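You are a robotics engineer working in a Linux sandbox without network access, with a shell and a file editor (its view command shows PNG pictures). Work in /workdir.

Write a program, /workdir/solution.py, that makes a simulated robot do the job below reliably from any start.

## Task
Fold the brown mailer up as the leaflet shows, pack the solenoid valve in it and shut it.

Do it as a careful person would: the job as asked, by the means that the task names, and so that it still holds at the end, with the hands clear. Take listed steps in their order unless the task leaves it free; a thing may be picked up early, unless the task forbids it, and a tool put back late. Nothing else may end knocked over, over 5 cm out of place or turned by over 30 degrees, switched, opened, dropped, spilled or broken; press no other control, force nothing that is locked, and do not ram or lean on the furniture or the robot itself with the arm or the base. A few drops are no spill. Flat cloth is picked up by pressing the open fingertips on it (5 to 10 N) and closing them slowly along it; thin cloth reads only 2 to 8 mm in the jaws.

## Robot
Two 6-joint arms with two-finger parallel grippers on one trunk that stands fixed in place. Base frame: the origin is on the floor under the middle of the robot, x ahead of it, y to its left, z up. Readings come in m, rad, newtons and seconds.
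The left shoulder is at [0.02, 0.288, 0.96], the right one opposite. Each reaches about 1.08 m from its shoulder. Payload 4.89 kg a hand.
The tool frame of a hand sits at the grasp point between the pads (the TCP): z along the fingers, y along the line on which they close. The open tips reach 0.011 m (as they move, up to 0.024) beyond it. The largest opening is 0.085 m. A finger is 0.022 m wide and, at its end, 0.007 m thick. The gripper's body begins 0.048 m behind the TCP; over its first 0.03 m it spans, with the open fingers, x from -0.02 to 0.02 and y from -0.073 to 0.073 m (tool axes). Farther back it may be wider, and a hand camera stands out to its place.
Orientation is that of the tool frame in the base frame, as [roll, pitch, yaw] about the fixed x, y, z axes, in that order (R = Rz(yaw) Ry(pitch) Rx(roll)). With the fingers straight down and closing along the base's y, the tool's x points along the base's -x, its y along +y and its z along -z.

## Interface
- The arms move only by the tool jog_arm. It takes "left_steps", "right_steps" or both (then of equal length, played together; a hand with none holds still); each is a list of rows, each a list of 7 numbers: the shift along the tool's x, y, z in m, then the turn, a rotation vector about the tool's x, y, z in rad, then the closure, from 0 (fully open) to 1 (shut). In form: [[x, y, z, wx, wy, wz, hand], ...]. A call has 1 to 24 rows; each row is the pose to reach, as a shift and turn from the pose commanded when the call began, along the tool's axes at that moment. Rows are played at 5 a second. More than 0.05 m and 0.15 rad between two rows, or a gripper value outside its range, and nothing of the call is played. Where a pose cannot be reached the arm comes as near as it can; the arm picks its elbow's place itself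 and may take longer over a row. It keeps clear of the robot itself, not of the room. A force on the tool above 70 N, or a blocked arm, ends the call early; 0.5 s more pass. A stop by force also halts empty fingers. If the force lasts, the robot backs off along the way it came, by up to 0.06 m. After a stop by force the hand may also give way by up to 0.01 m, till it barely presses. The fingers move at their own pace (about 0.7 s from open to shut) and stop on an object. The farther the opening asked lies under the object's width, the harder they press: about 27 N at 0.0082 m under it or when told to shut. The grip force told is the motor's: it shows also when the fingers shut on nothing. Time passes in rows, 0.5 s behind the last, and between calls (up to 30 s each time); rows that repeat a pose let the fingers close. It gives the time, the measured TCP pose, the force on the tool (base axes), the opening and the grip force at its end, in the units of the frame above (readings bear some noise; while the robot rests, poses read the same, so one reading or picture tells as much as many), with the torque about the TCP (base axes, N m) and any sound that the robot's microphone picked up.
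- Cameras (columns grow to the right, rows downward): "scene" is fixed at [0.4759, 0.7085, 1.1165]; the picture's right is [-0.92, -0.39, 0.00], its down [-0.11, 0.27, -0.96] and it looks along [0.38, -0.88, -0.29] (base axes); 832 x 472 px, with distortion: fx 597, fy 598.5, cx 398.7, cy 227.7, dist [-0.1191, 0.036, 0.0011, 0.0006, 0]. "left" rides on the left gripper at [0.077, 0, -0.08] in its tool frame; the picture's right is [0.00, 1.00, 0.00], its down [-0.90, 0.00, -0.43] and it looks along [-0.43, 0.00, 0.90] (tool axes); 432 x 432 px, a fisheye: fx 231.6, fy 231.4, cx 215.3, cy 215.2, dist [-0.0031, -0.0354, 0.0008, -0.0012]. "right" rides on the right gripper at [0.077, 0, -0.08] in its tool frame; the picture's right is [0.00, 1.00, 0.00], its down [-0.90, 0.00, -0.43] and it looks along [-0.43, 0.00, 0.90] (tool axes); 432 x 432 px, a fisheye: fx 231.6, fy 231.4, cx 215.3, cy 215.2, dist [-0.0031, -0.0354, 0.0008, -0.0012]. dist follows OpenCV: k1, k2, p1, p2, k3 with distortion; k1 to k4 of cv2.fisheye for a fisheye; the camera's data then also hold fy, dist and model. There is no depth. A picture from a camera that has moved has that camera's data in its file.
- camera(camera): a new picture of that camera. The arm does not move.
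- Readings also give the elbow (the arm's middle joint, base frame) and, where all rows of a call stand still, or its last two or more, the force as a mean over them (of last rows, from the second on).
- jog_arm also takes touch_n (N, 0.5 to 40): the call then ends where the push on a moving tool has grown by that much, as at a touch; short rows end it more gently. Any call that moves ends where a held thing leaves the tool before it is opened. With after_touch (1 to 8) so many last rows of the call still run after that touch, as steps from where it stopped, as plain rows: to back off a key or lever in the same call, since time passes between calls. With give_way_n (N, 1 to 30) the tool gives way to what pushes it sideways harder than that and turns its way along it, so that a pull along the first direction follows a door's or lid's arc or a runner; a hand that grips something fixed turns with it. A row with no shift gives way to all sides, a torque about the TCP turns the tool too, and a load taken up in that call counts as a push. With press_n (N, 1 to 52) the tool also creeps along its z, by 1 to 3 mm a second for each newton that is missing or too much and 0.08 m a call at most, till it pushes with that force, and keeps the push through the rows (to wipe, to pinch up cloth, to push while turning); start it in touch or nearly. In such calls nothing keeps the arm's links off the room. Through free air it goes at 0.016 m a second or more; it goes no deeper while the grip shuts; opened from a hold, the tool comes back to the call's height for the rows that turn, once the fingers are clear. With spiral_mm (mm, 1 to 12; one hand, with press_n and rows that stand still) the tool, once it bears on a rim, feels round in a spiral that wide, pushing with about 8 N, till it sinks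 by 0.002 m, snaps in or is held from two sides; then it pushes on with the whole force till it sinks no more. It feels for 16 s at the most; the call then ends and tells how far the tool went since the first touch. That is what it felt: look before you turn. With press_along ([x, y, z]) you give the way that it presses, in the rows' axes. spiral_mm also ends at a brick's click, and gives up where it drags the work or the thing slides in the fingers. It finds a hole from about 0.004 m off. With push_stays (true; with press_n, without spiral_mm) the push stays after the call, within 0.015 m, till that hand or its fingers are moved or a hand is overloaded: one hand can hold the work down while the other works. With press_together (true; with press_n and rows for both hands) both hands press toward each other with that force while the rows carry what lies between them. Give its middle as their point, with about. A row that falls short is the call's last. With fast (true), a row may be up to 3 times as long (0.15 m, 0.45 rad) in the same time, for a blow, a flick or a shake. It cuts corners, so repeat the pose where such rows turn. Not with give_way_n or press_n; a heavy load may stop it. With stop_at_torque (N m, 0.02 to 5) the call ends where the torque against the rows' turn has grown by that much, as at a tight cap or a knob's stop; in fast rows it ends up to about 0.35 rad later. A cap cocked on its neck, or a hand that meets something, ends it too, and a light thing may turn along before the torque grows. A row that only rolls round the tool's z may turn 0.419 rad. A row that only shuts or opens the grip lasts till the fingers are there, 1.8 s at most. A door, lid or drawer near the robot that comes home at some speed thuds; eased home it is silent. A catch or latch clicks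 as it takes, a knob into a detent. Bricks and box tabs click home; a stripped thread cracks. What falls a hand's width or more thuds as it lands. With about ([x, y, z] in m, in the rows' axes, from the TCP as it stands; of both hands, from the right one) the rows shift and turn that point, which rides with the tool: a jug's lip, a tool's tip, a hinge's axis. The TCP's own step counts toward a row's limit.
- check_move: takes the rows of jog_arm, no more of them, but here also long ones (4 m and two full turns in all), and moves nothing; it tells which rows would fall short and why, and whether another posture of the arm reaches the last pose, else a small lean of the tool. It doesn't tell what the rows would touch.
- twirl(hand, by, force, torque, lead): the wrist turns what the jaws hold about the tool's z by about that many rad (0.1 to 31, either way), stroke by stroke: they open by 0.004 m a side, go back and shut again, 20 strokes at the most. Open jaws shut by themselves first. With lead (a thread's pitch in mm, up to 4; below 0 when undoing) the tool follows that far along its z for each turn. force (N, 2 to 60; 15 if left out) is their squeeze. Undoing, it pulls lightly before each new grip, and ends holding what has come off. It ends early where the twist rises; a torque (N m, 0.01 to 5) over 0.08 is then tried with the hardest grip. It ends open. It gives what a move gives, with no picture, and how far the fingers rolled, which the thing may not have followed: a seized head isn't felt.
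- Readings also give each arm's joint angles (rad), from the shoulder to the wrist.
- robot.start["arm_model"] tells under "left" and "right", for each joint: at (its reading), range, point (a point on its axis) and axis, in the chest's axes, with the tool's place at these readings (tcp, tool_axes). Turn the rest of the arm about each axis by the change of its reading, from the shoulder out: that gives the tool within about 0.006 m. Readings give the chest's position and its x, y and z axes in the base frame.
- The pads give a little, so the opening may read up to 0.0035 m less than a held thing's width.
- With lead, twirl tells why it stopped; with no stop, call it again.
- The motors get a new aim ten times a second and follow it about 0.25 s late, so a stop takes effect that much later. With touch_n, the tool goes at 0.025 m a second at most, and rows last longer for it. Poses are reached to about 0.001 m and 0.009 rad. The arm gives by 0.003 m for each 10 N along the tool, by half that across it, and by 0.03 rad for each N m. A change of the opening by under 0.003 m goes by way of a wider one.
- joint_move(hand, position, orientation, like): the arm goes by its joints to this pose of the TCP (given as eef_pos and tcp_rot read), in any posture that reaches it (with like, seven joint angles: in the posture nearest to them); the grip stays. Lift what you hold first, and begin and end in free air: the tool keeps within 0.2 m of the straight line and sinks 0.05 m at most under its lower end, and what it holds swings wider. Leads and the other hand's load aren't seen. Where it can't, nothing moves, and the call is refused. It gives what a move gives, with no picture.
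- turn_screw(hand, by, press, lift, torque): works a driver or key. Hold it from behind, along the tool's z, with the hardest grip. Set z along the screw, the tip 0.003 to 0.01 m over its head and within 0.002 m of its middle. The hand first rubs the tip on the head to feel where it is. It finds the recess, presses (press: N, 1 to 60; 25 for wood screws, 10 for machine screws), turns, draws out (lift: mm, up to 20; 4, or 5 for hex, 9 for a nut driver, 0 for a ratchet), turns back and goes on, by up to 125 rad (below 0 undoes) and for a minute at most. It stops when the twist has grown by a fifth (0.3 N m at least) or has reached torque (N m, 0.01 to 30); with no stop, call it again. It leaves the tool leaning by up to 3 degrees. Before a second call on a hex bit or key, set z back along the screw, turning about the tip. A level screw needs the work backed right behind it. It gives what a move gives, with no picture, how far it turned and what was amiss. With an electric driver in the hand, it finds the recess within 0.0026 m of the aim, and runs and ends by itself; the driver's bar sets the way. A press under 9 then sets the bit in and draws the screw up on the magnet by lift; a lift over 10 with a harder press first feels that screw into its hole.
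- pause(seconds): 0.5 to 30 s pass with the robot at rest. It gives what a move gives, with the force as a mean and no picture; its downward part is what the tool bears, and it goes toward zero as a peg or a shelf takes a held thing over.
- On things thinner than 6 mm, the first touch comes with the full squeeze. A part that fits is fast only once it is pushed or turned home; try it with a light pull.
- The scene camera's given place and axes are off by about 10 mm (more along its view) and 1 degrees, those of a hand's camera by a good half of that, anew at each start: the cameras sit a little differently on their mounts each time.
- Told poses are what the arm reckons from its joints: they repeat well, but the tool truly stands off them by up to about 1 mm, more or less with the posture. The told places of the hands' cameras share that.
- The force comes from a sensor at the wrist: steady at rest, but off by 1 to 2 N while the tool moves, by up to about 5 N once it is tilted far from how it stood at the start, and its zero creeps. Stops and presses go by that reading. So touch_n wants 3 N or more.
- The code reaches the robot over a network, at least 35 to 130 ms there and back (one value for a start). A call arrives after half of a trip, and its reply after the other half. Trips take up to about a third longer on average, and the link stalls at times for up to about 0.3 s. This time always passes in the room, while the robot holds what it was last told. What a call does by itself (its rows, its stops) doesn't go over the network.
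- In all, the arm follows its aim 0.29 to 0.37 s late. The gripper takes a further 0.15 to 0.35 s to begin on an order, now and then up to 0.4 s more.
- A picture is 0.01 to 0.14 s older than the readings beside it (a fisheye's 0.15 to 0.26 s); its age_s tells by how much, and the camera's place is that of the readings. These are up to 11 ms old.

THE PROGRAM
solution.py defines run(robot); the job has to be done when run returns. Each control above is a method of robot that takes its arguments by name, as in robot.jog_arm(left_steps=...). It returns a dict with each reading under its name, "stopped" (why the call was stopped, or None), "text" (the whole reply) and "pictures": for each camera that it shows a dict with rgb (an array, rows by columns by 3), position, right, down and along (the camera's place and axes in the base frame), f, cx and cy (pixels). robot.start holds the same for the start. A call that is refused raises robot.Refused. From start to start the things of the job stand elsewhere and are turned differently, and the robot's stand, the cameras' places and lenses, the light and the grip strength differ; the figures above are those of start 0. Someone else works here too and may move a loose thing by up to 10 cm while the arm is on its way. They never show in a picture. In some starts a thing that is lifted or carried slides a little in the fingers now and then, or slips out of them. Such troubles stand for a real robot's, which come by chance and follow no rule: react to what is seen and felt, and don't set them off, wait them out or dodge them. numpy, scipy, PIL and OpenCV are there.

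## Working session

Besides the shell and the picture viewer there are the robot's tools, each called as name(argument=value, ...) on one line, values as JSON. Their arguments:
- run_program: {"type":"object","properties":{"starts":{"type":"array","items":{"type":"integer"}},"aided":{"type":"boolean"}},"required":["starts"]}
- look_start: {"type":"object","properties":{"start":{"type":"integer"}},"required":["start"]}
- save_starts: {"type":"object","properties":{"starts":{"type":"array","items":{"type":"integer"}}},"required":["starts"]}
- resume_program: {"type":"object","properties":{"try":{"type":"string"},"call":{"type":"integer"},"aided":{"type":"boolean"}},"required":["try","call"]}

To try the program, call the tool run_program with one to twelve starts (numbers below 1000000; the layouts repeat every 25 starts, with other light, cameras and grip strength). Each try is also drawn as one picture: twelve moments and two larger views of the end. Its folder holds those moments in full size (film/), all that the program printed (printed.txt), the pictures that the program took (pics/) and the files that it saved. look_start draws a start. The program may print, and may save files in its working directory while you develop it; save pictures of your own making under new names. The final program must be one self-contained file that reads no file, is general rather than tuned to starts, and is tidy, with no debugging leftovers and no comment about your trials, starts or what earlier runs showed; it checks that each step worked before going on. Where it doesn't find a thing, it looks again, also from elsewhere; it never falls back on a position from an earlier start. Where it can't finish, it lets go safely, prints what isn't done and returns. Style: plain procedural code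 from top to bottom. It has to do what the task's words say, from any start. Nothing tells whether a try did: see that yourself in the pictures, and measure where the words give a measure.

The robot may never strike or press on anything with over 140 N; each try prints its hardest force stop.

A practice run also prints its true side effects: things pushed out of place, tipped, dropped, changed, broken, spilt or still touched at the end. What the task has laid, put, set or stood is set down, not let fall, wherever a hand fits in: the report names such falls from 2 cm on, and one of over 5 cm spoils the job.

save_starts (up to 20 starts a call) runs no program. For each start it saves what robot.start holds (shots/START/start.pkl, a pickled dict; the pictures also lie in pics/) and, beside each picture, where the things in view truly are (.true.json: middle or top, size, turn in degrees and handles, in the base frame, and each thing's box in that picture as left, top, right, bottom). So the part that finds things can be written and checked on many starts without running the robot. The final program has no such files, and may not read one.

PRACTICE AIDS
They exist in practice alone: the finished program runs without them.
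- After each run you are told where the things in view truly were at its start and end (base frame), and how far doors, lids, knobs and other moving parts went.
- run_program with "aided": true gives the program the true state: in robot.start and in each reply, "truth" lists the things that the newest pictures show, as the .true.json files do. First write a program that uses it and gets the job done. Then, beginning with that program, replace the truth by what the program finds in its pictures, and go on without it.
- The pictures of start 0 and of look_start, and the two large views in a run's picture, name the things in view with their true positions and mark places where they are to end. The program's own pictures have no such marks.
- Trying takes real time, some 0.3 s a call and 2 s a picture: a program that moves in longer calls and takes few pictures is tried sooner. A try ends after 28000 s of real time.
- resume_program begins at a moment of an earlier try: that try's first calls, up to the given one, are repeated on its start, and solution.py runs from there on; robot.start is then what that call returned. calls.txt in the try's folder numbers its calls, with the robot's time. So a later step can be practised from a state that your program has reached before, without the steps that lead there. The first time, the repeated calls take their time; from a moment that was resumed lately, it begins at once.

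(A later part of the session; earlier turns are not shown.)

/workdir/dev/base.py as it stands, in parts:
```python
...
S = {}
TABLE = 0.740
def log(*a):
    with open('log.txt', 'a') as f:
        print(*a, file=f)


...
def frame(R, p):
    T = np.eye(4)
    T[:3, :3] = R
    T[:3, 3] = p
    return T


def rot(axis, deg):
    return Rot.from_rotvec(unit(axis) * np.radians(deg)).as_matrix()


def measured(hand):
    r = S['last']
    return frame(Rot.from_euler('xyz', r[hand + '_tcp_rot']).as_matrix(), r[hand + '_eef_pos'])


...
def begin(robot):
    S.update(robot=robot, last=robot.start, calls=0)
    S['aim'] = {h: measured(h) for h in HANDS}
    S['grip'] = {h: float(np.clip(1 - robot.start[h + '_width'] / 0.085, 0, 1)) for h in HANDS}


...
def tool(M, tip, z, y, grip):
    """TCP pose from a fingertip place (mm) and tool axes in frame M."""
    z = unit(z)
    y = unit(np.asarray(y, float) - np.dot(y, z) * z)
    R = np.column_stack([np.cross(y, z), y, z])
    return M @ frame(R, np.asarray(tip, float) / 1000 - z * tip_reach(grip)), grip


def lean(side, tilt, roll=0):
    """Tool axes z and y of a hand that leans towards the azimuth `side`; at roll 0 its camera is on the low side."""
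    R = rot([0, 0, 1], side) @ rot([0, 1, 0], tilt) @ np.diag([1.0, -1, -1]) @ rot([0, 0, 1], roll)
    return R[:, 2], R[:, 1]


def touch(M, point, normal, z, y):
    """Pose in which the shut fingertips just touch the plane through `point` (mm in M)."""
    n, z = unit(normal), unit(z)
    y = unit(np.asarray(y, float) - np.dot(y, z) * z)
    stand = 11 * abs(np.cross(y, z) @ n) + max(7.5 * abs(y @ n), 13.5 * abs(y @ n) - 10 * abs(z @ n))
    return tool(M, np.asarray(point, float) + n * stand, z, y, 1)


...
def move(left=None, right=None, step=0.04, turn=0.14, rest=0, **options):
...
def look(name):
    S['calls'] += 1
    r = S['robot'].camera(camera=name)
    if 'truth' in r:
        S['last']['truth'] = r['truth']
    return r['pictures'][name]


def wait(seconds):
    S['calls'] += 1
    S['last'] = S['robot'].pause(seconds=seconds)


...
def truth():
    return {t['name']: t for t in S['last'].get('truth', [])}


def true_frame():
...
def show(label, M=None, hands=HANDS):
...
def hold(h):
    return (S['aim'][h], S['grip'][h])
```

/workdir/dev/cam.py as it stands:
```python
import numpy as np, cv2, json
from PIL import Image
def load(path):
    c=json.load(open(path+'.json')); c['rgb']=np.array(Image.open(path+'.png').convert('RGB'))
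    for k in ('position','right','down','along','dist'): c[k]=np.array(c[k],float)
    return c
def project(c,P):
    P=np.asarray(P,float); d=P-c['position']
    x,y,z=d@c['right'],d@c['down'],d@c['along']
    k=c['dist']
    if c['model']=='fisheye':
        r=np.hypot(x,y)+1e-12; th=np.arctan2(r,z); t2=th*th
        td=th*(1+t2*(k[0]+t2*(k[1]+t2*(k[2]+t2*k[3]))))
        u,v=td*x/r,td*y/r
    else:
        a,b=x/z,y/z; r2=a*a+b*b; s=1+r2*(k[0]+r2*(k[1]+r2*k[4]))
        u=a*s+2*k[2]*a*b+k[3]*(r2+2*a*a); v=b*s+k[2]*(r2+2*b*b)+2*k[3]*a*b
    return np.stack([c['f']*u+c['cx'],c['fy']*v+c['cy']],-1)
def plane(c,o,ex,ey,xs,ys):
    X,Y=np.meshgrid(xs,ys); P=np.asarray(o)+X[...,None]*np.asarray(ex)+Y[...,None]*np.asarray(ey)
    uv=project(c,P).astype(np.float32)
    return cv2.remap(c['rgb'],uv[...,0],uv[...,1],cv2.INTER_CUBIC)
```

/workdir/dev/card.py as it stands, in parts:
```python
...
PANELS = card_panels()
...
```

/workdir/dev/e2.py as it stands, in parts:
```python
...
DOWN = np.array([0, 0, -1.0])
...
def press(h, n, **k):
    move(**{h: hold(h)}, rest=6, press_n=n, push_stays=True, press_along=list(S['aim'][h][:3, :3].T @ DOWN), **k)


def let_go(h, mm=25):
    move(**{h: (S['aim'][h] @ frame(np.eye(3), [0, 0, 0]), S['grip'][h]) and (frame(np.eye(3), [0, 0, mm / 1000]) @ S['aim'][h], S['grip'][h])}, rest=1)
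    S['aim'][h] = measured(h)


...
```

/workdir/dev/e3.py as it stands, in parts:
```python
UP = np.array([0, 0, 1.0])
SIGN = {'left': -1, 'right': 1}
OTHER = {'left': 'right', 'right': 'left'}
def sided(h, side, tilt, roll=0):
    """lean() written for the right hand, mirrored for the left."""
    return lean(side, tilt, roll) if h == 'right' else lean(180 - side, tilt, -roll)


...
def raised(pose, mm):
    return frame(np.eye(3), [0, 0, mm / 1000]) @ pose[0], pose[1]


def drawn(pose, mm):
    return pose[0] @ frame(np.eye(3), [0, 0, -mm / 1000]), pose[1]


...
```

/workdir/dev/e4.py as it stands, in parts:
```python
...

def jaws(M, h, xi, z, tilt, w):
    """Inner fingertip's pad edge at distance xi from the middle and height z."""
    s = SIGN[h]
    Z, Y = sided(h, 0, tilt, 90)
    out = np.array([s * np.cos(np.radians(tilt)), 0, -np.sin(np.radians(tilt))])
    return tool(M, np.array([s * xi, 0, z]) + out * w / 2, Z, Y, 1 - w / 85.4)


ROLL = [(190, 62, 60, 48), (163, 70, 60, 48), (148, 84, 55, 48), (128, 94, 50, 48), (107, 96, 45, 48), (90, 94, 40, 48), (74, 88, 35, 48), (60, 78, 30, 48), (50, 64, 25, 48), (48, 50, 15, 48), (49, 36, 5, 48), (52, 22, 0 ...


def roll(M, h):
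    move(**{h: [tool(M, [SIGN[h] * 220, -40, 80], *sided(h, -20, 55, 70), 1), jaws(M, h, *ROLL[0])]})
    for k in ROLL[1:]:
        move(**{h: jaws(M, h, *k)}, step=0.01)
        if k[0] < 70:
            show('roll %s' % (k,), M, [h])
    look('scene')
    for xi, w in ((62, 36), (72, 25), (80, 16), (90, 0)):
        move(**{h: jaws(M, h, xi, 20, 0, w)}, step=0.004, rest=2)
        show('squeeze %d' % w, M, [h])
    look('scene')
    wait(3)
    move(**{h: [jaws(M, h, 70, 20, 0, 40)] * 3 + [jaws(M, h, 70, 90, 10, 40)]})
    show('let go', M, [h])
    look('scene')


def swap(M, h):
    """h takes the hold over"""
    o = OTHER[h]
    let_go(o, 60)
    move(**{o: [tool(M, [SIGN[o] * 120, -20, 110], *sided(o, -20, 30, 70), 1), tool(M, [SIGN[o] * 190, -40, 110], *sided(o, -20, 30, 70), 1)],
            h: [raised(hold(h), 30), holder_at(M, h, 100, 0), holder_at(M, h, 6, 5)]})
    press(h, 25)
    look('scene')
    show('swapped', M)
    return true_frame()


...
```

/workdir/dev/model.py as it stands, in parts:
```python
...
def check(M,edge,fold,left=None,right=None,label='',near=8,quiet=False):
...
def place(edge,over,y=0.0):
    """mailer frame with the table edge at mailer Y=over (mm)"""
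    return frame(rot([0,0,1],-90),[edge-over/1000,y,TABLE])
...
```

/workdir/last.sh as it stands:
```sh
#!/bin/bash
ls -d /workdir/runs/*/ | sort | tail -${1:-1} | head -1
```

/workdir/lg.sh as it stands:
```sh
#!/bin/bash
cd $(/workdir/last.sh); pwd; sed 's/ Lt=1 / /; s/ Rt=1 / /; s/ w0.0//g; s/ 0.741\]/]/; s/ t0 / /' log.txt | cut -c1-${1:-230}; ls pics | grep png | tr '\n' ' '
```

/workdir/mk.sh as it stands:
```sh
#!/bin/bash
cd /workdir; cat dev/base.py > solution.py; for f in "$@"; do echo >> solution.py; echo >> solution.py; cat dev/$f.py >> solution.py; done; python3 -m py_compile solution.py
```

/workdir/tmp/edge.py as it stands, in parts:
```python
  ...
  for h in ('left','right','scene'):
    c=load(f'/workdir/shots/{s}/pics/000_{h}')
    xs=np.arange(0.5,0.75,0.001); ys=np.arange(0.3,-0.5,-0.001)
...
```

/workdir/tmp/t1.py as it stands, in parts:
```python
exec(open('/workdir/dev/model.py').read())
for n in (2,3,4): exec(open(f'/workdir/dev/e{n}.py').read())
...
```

```bash
cd /workdir
cat > dev/x.py <<'E'
def run(robot):
    begin(robot)
    M = true_frame()
    h = 'left'
    move(left=tool(M, [-87, 0, 65], DOWN, [-1, 0, 0], 1), rest=4)
    for z in (59, 57, 55, 53, 51):
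        move(left=tool(M, [-87, 0, z], DOWN, [-1, 0, 0], 1), rest=2)
        show('press', M, [h])
    log(S['last']['text'], list(S['last'].keys()))
    move(left=tool(M, [-87, 0, 90], DOWN, [-1, 0, 0], 1), rest=2)
    show('off', M, [h])
    let_go('right', 80)
    show('off', M, [h])
    wait(5)
    show('later', M, [h])
    move(left=tool(M, [-20, -20, 90], *lean(0, 5, 0), 0), right=tool(M, [250, -20, 150], DOWN, [-1, 0, 0], 1))
    look('left')
    look('scene')
E
./mk.sh e2 e3 e4 x; tail -1 runs/021_start7/calls.txt
```

```text
108 205.1 s camera
```

resume_program(try="021_start7", call=108, aided=true)

```text
start 7: the program ran to its end; ended at 226 s after 12 calls; force stops 0; side effects: none; picture: runs/022_start7/film.png
truly, at the start (base frame, m): brown mailer middle [0.755, -0.081, 0.741], turned -88.0 degrees; solenoid valve middle [0.885, -0.391, 0.753], turned -27.0 degrees; brown mailer inside top [0.759, -0.081, 0.743], turned -88.0 degrees; brown mailer left front ear middle [0.67, 0.029, 0.741], turned to -0.0 degrees (shut 90.0, open 0.0); brown mailer left wall top middle [0.748, 0.071, 0.741], turned to 0.0 degrees (shut 90.0, open 0.0); brown mailer left inner wall middle [0.747, 0.101, 0.741], turned to 0.0 degrees (shut 90.0, open 0.0); brown mailer left outer wall middle [0.75, 0.04, 0.741], turned to -0.0 degrees (shut 90.0, open 0.0); brown mailer front wall middle [0.674, -0.084, 0.741], turned to 0.0 degrees (shut 90.0, open 0.0); brown mailer right front ear middle [0.68, -0.198, 0.741], turned to -0.0 degrees (shut 90.0, open 0.0); brown mailer right inner wall middle [0.763, -0.263, 0.741], turned to 0.0 degrees (shut 90.0, open 0.0); brown mailer right wall top middle [0.761, -0.232, 0.741], turned to 0.0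 degrees (shut 90.0, open 0.0); brown mailer left back ear middle [0.83, 0.036, 0.741], turned to 0.0 degrees (shut 90.0, open 0.0); brown mailer right outer wall middle [0.76, -0.202, 0.741], turned to -0.0 degrees (shut 90.0, open 0.0); brown mailer back wall middle [0.836, -0.077, 0.741], turned to -0.0 degrees (shut 90.0, open 0.0); brown mailer left lid wing middle [0.913, 0.028, 0.741], turned to 0.0 degrees (shut 90.0, open 0.0)
truly, at the end (base frame, m): brown mailer middle [0.655, -0.002, 0.741], turned -91.0 degrees; solenoid valve middle [0.885, -0.391, 0.753], turned -27.0 degrees; brown mailer inside top [0.659, -0.002, 0.743], turned -91.0 degrees; brown mailer front wall middle [0.601, -0.001, 0.769], turned to 90.0 degrees (shut 90.0, open 0.0); brown mailer lid middle [0.713, -0.003, 0.849], turned to -1.5 degrees (shut 90.0, open 0.0); brown mailer left wall top middle [0.656, 0.088, 0.797], turned to 84.0 degrees (shut 90.0, open 0.0); brown mailer left inner wall middle [0.656, 0.084, 0.77], turned to 95.2 degrees (shut 90.0, open 0.0); brown mailer left front ear middle [0.625, 0.089, 0.768], turned to 89.5 degrees (shut 90.0, open 0.0); brown mailer left outer wall middle [0.656, 0.091, 0.769], turned to 89.5 degrees (shut 90.0, open 0.0); brown mailer back wall middle [0.709, -0.003, 0.769], turned to 88.1 degrees (shut 90.0, open 0.0); brown mailer left back ear middle [0.687, 0.088, 0.768], turned to 89.5 degrees (shut 90.0, open 0.0); brown mailer left lid wing middle [0.715, 0.099, 0.85], turned to -1.4 degrees (shut 90.0, open 0.0); brown mailer tuck flap middle [0.717, -0.003, 0.925], turned to 0.9 degrees (shut 90.0, open 0.0); brown mailer right front ear middle [0.623, -0.093, 0.768], turned to 87.4 degrees (shut 90.0, open 0.0); brown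 mailer right back ear middle [0.684, -0.094, 0.768], turned to 86.6 degrees (shut 90.0, open 0.0); brown mailer right inner wall middle [0.652, -0.157, 0.806], turned to -0.0 degrees (shut 90.0, open 0.0)
truly, parts that move: brown mailer left front ear turns from 90 (shut) to 0 (open) degrees: -0 at the start, -0 to 89.8 on the way, 89.5 at the end; brown mailer left wall top turns from 90 (shut) to 0 (open) degrees: 0 at the start, 0 to 99 on the way, 84 at the end; brown mailer left inner wall turns from 90 (shut) to 0 (open) degrees: 0 at the start, 0 to 110.7 on the way, 95.2 at the end; brown mailer left outer wall turns from 90 (shut) to 0 (open) degrees: -0 at the start, -0 to 90.3 on the way, 89.5 at the end; brown mailer front wall turns from 90 (shut) to 0 (open) degrees: 0 at the start, 0 to 92.7 on the way, 90 at the end; brown mailer right front ear turns from 90 (shut) to 0 (open) degrees: -0 at the start, -0 to 90.6 on the way, 87.4 at the end; brown mailer right inner wall turns from 90 (shut) to 0 (open) degrees: 0 at the start, 0 to 0 on the way, -0 at the end; brown mailer right wall top turns from 90 (shut) to 0 (open) degrees: 0 at the start, 0 to 0.6 on the way, 0.5 at the end
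```

```bash
/workdir/lg.sh 600 | sed 's/LFe.*Lo=/Lo=/' | grep -v -E '^(left|right|chest)'
```

```text
/workdir/runs/022_start7
[2 208s] press: box [0.653, -0.001,] y-92 lid=-5 Lo=90 Lt=79 Li=100 Ro=46 | l tip [-86.4, 0.0, 59.2] F [-0.0, 0.1, 0.5]
   ! 3 ['heard: click, click']
[3 210s] press: box [0.653, -0.001,] y-92 lid=-5 Lo=90 Lt=81 Li=98 Ro=46 | l tip [-86.4, -0.1, 57.8] F [0.2, 0.4, 2.8]
[4 211s] press: box [0.653, -0.001,] y-92 lid=-5 Lo=90 Lt=81 Li=98 Ro=46 | l tip [-86.3, -0.0, 57.6] F [0.4, -2.6, 7.3]
[5 212s] press: box [0.653, -0.001,] y-92 lid=-5 Lo=90 Lt=81 Li=98 Ro=46 | l tip [-86.1, 0.0, 57.5] F [-0.1, -1.2, 11.0]
[6 214s] press: box [0.653, -0.001,] y-92 lid=-4 Lo=90 Lt=84 Li=95 Ro=46 | l tip [-86.2, 0.0, 57.3] F [0.4, -3.4, 13.7]
clock: 213.5
[7 215s] off: box [0.653, -0.001,] y-92 lid=-5 Lo=90 Lt=84 Li=95 Ro=46 | l tip [-86.6, -0.1, 90.5] F [0.0, -0.2, 0.1]
[8 217s] off: box [0.655, -0.002,] y-91 Lo=90 Lt=84 Li=95 | l tip [-86.7, 0.1, 90.4] F [0.2, 0.6, 0.0]
[9 222s] later: box [0.655, -0.002,] y-91 Lo=90 Lt=84 Li=95 | l tip [-86.7, 0.1, 90.4] F [-0.0, 0.2, 0.2]
138_scene.png 150_left.png 151_scene.png 
```

```bash
cd /workdir
tail -3 runs/022_start7/log.txt | head -1 | cut -c1-100; grep -o "\['.*" runs/022_start7/log.txt | tail -1; cd $(/workdir/last.sh); python3 -c "
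from PIL import Image
a=Image.open('pics/151_scene.png').crop((380,180,700,440)).resize((800,650),Image.LANCZOS); b=Image.open('pics/150_left.png').resize((650,650),Image.LANCZOS)
o=Image.new('RGB',(1450,650)); o.paste(a,(0,0)); o.paste(b,(800,0)); o.save('/workdir/tmp/a.png')"
```

```text
[7 215s] off: box [0.653, -0.001, 0.741] y-92 t0 lid=-5 LFe=90 RFe=88 LBe=90 RBe=87 Lo=90 Lt=84 Li=9
['stopped', 'text', 'clock', 'left_eef_pos', 'left_tcp_rot', 'left_ft_force', 'left_mean force', 'left_torque', 'left_width', 'left_grasp_force', 'left_joint angles', 'left_elbow', 'right_eef_pos', 'right_tcp_rot', 'right_ft_force', 'right_mean force', 'right_torque', 'right_width', 'right_grasp_force', 'right_joint angles', 'right_elbow', "left joints allow a turn about the tool's z of", 'chest position', 'chest axes', 'truth', 'pictures']
```

View /workdir/tmp/a.png

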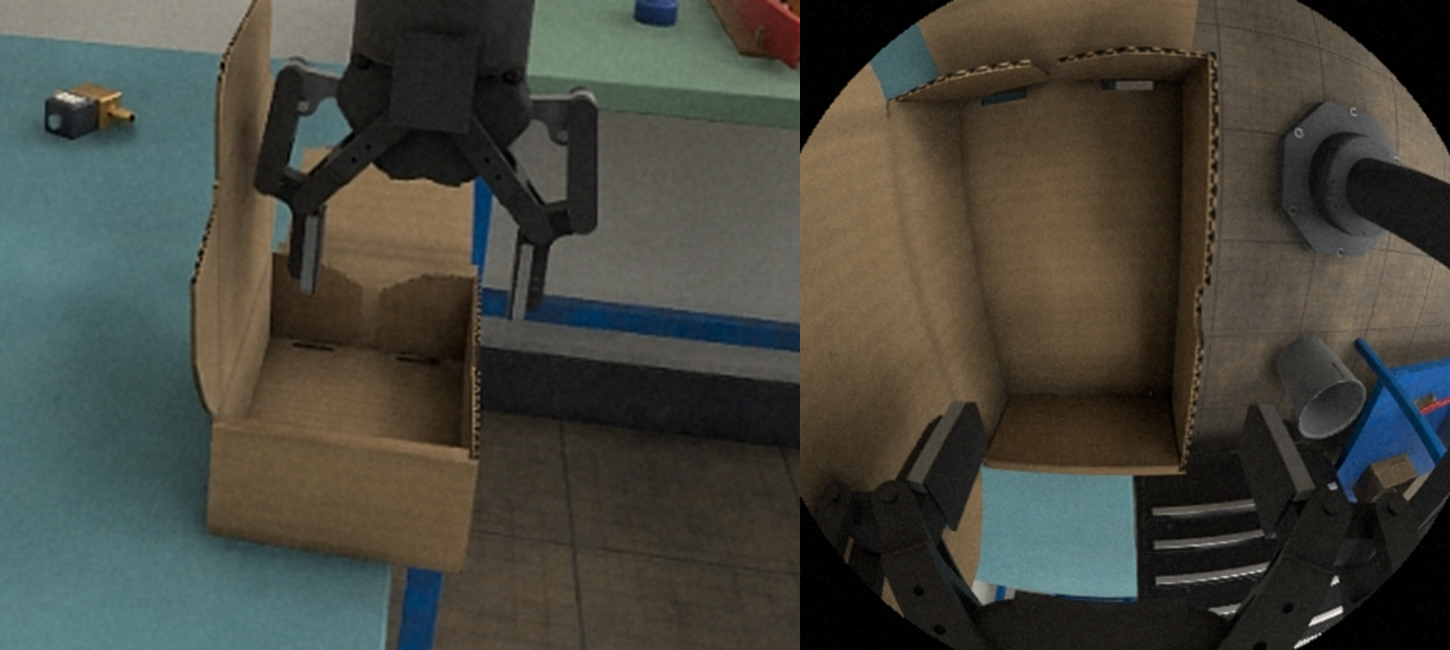

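```bash
cd /workdir; cat > tmp/v.py <<'E'
import sys; sys.path.insert(0,'/workdir/dev')
from cam import *
ims=[]
for s in range(25):
    best=None
    for h in ('right','scene'):
        t=[x for x in json.load(open(f'/workdir/shots/{s}/pics/000_{h}.true.json'))['things'] if x['name']=='solenoid valve']
        if t:
            b=t[0]['box']; sz=max(b[2]-b[0],b[3]-b[1])
            if best is None or sz>best[0]: best=(sz,h,t[0])
    if best:
        sz,h,t=best; c=load(f'/workdir/shots/{s}/pics/000_{h}'); b=t['box']; cx,cy=(b[0]+b[2])//2,(b[1]+b[3])//2; r=int(sz*0.7)
        im=np.array(Image.fromarray(c['rgb']).crop((cx-r,cy-r,cx+r,cy+r)).resize((200,200),Image.LANCZOS))
        cv2.putText(im,f"{s}{h[0]} {t['yaw']} {[int(v*1000) for v in t['size']]}",(2,12),0,0.42,(255,255,0),1); ims.append(im)
while len(ims)%7: ims.append(ims[0]*0)
Image.fromarray(np.vstack([np.hstack(ims[i:i+7]) for i in range(0,len(ims),7)])).save('/workdir/tmp/a.png')
E
python3 tmp/v.py
```

```text
Traceback (most recent call last):
  File "/workdir/tmp/v.py", line 9, in <module>
    b=t[0]['box']; sz=max(b[2]-b[0],b[3]-b[1])
      ~~~~^^^^^^^
KeyError: 'box'
```

View /workdir/tmp/a.png

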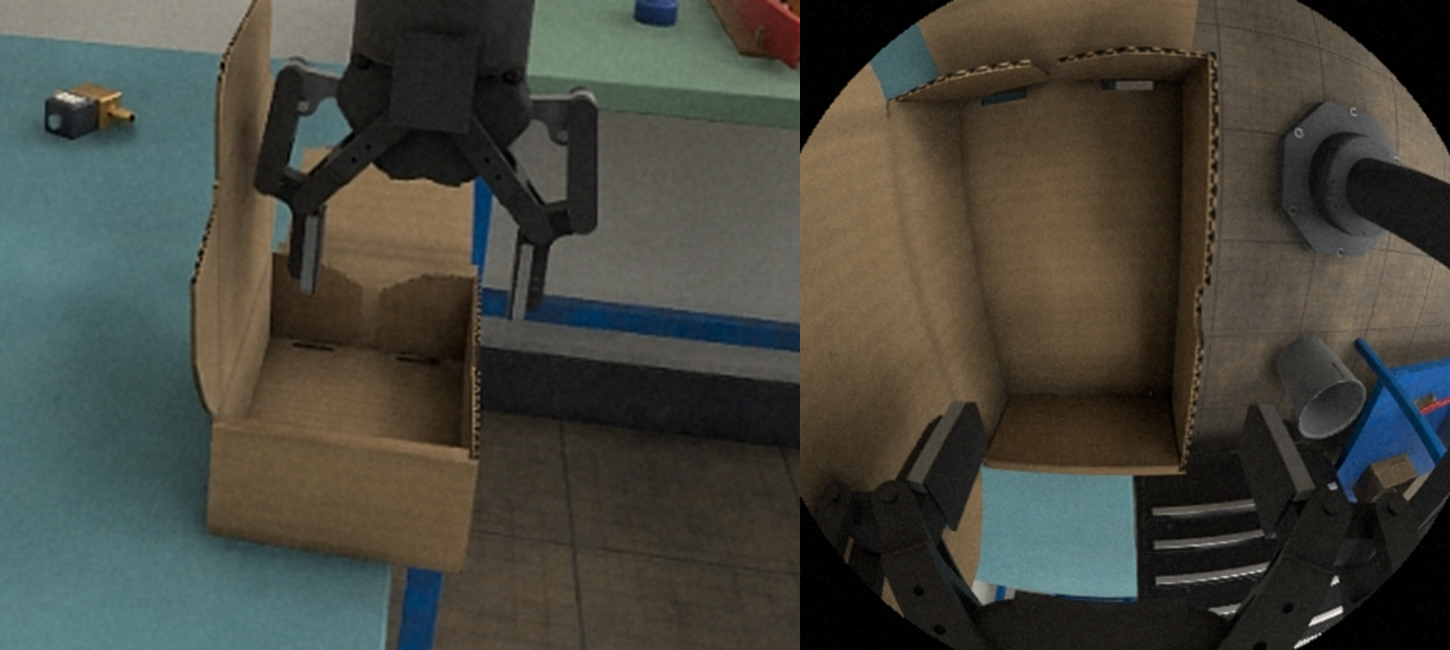

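```bash
cd /workdir; sed -i "s/if x\['name'\]=='solenoid valve'\]/if x['name']=='solenoid valve' and 'box' in x]/" tmp/v.py; python3 tmp/v.py && echo ok
```

```text
ok
```

View /workdir/tmp/a.png

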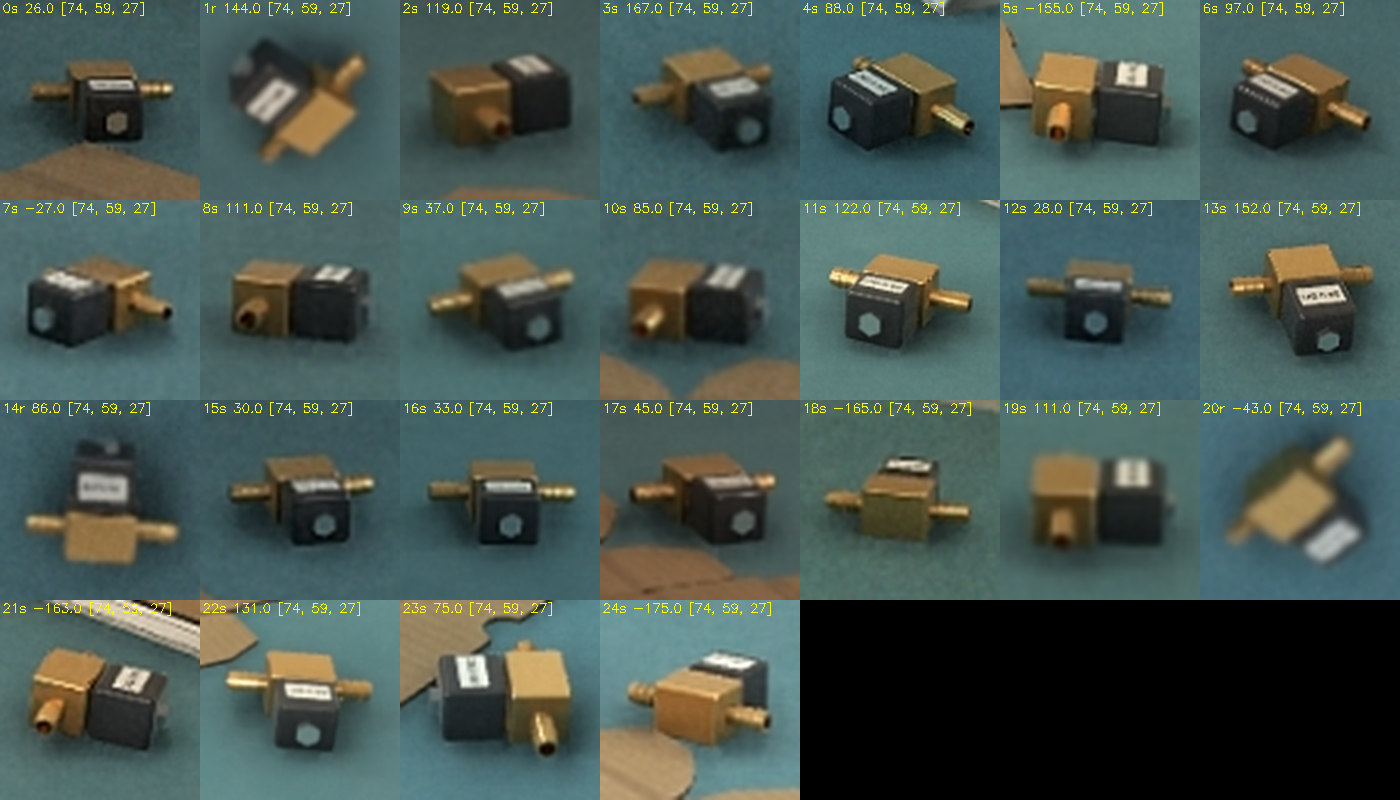

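```bash
cd /workdir; python3 - <<'E'
s=open('/workdir/dev/e4.py').read()
i=s.index('def jaws'); j=s.index('def swap')
s=s[:i]+'''def jaws(M, h, xi, z, tilt, w):
    """Inner fingertip's pad edge at distance xi from the middle and height z."""
    s = SIGN[h]
    Z, Y = (rot([1, 0, 0], 8) @ v for v in sided(h, 0, tilt, 90))
    out = np.array([s * np.cos(np.radians(tilt)), 0, -np.sin(np.radians(tilt))])
    return tool(M, np.array([s * xi, 0, z]) + out * w / 2, Z, Y, 1 - w / 85.4)


ROLL = [(190, 62, 60, 48), (163, 70, 60, 48), (148, 84, 55, 48), (128, 94, 50, 48), (107, 96, 45, 48), (90, 94, 40, 48), (74, 88, 35, 48), (60, 78, 30, 48), (50, 64, 25, 48), (48, 50, 15, 48), (49, 36, 5, 48), (50, 22, 0, 46)]


def roll(M, h):
    move(**{h: [tool(M, [SIGN[h] * 220, -40, 90], *sided(h, -20, 55, 70), 1), jaws(M, h, *ROLL[0])]})
    move(**{h: [jaws(M, h, *k) for k in ROLL[1:]]}, step=0.01)
    show('rolled', M, [h])
    move(**{h: [jaws(M, h, 96 - w, 21, 0, w) for w in (38, 30, 22, 15)] + [jaws(M, h, 90, 21, 0, 0)]}, rest=3)
    show('squeezed', M, [h])
    move(**{h: [jaws(M, h, 75, 21, 0, 30)] * 3 + [jaws(M, h, 75, 70, 0, 30), roof_at(M, h, 70)]}, rest=3)
    show('let go', M, [h])
    move(**{h: roof_at(M, h, 59)})
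    press(h, 20)
    show('roof', M, [h])


def roof_at(M, h, z):
    return touch(M, [SIGN[h] * 83, 0, z], UP, *(rot([1, 0, 0], 8) @ v for v in sided(h, 0, 10, 90)))


'''+s[j:]
open('/workdir/dev/e4.py','w').write(s)
E
cat > dev/e5.py <<'E'
def valve_in(M):
    look('scene')
    v = truth()['solenoid valve']
    V = frame(rot(UP, v['yaw']), [v['centre'][0], v['centre'][1], TABLE])
    flip = 1 if V[1, 0] < 0 else -1
    g = 1 - 60 / 85.4
    at = lambda F, z, grip: (tool(F, [0, 11, z], DOWN, [-flip, 0, 0], 1 - 30 / 85.4)[0], grip)
    move(right=[raised(hold('right'), 100), at(V, 150, g), at(V, 40, g), at(V, 5, g)], rest=1)
    move(right=at(V, 5, 1), rest=4)
    show('grasp', M, ['right'])
    B = M @ frame(rot(UP, 0 if flip > 0 else 180), [0, 0.0, 0.003])
    move(right=at(V, 110, 1), rest=2)
    show('lifted', M, ['right'])
    move(right=[at(B, 110, 1), at(B, 15, 1)])
    move(right=at(B, 2, 1), touch_n=4)
    show('down', M, ['right'])
    S['aim']['right'] = measured('right')
    move(right=[(S['aim']['right'], g)] * 4 + [at(B, 110, g)])


def lid_pinch(M, h, z, w):
    return tool(M, [SIGN[h] * 35, 56, z], *sided(h, 0, 25, 0), 1 - w / 85.4)


def wing_at(M, h, e, clear=0):
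    s, b = SIGN[h], np.radians(e)
    n, x = np.array([0, -1, 0]), np.array([s, 0, 0])
    out = x * np.sin(b) - n * np.cos(b)
    p = np.array([s * 82, 56, 116]) + (x * np.cos(b) + n * np.sin(b)) * 33 + out * (1.5 + clear)
    side, tilt = np.interp(e, [0, 60, 110, 155], [20, 0, -40, -65]), np.interp(e, [0, 60, 110, 155], [45, 45, 45, 45])
    return touch(M, p, out, *sided(h, side, tilt, 90 + side))


def wing(M, h):
    o = OTHER[h]
    at = lambda e, c=0: wing_at(M, h, e, c)
    move(**{o: [tool(M, [SIGN[o] * 170, -20, 230], *sided(o, 0, 25, 60), 0.5), lid_pinch(M, o, 235, 40), lid_pinch(M, o, 148, 40)],
            h: [tool(M, [SIGN[h] * 180, -20, 200], *sided(h, 0, 30, 90), 1), drawn(at(0, 12), 70), at(0, 12)]})
    move(**{o: lid_pinch(M, o, 148, 0)}, rest=3)
    show('pinched', M)
    for e0, e1 in ((0, 45), (60, 90), (105, 165)):
        move(**{h: [at(e) for e in range(e0, e1, 15)] + [at(e1)]})
        show('wing %d' % e1, M, [h])
    wait(4)
    move(**{h: [at(e) for e in range(150, 79, -15)] + [drawn(at(80), 70)]})
    show('wing done', M, [h])
    move(**{o: [lid_pinch(M, o, 148, 40)] * 3 + [lid_pinch(M, o, 235, 40)]})
    look('scene')
    show('free', M, [])
E
cat > dev/x.py <<'E'
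def run(robot):
    begin(robot)
    M = true_frame()
    move(left=[tool(M, [-100, -30, 120], DOWN, [-1, 0, 0], 1), roof_at(M, 'left', 70), roof_at(M, 'left', 59)])
    press('left', 25)
    roll(M, 'right')
    let_go('left', 60)
    let_go('right', 60)
    move(left=tool(M, [-200, -20, 150], DOWN, [-1, 0, 0], 1))
    look('scene')
    M = true_frame()
    show('box', M)
    valve_in(M)
    look('scene')
    M = true_frame()
    wing(M, 'left')
    wing(true_frame(), 'right')
E
cat > tmp/t1.py <<'E'
exec(open('/workdir/dev/model.py').read())
for n in (2,3,4,5): exec(open(f'/workdir/dev/e{n}.py').read())
BOX={k:90 for k in PANELS if k.split()[-1] in ('front','back','ear','outer','top','inner')}
for edge in (0.68,):
    M=place(edge,-30)
    check(M,edge,BOX,roof_at(M,'left',58),jaws(M,'right',50,22,0,46),label='roof')
    for e in (0,45,90,130,165):
        check(M,edge,{**BOX,'left wing':e},wing_at(M,'left',e),lid_pinch(M,'right',148,3),label=f'wing {e}')
    print(Q)
E
python3 tmp/t1.py; ./mk.sh e2 e3 e4 e5 x
```

```text
roof l:pad+~left outer 2 | l:pad+~left top 0 | l:pad+~left inner 1 | r:pad-~right front ear 4 | r:pad-~right back ear 4 | r:pad-~right outer 1 | r:pad-~right top 1
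wing 0 l:pad+~left wing 2 | r:pad+~lid -2 | r:pad+~flap -2
wing 45 l:pad-~left wing 2 | r:pad+~lid -2 | r:pad+~flap -2
wing 90 l:back-~left wing 0 | r:pad+~lid -2 | r:pad+~flap -2
wing 130 l:pad-~left wing -1 | r:pad+~lid -2 | r:pad+~flap -2
wing 165 l:pad+~lid 6 | l:pad-~left wing -1 | r:pad+~lid -2 | r:pad+~flap -2
{'left': array([0.27932079, 0.68921155, 1.81060218, 3.27909433, 1.45996943,
       0.32477516]), 'right': array([ 0.19033581,  0.73498427,  1.2413249 ,  2.06433831,  1.14283738,
       -1.3614647 ])}
```

```bash
cd /workdir; ls dev; wc -l dev/*.py solution.py
```

```text
base.py
cam.py
card.py
e1.py
e2.py
e3.py
e4.py
e5.py
model.py
x.py
  176 dev/base.py
   22 dev/cam.py
   39 dev/card.py
   30 dev/e1.py
   72 dev/e2.py
   70 dev/e3.py
   72 dev/e4.py
   49 dev/e5.py
  156 dev/model.py
   17 dev/x.py
  466 solution.py
 1169 total
```

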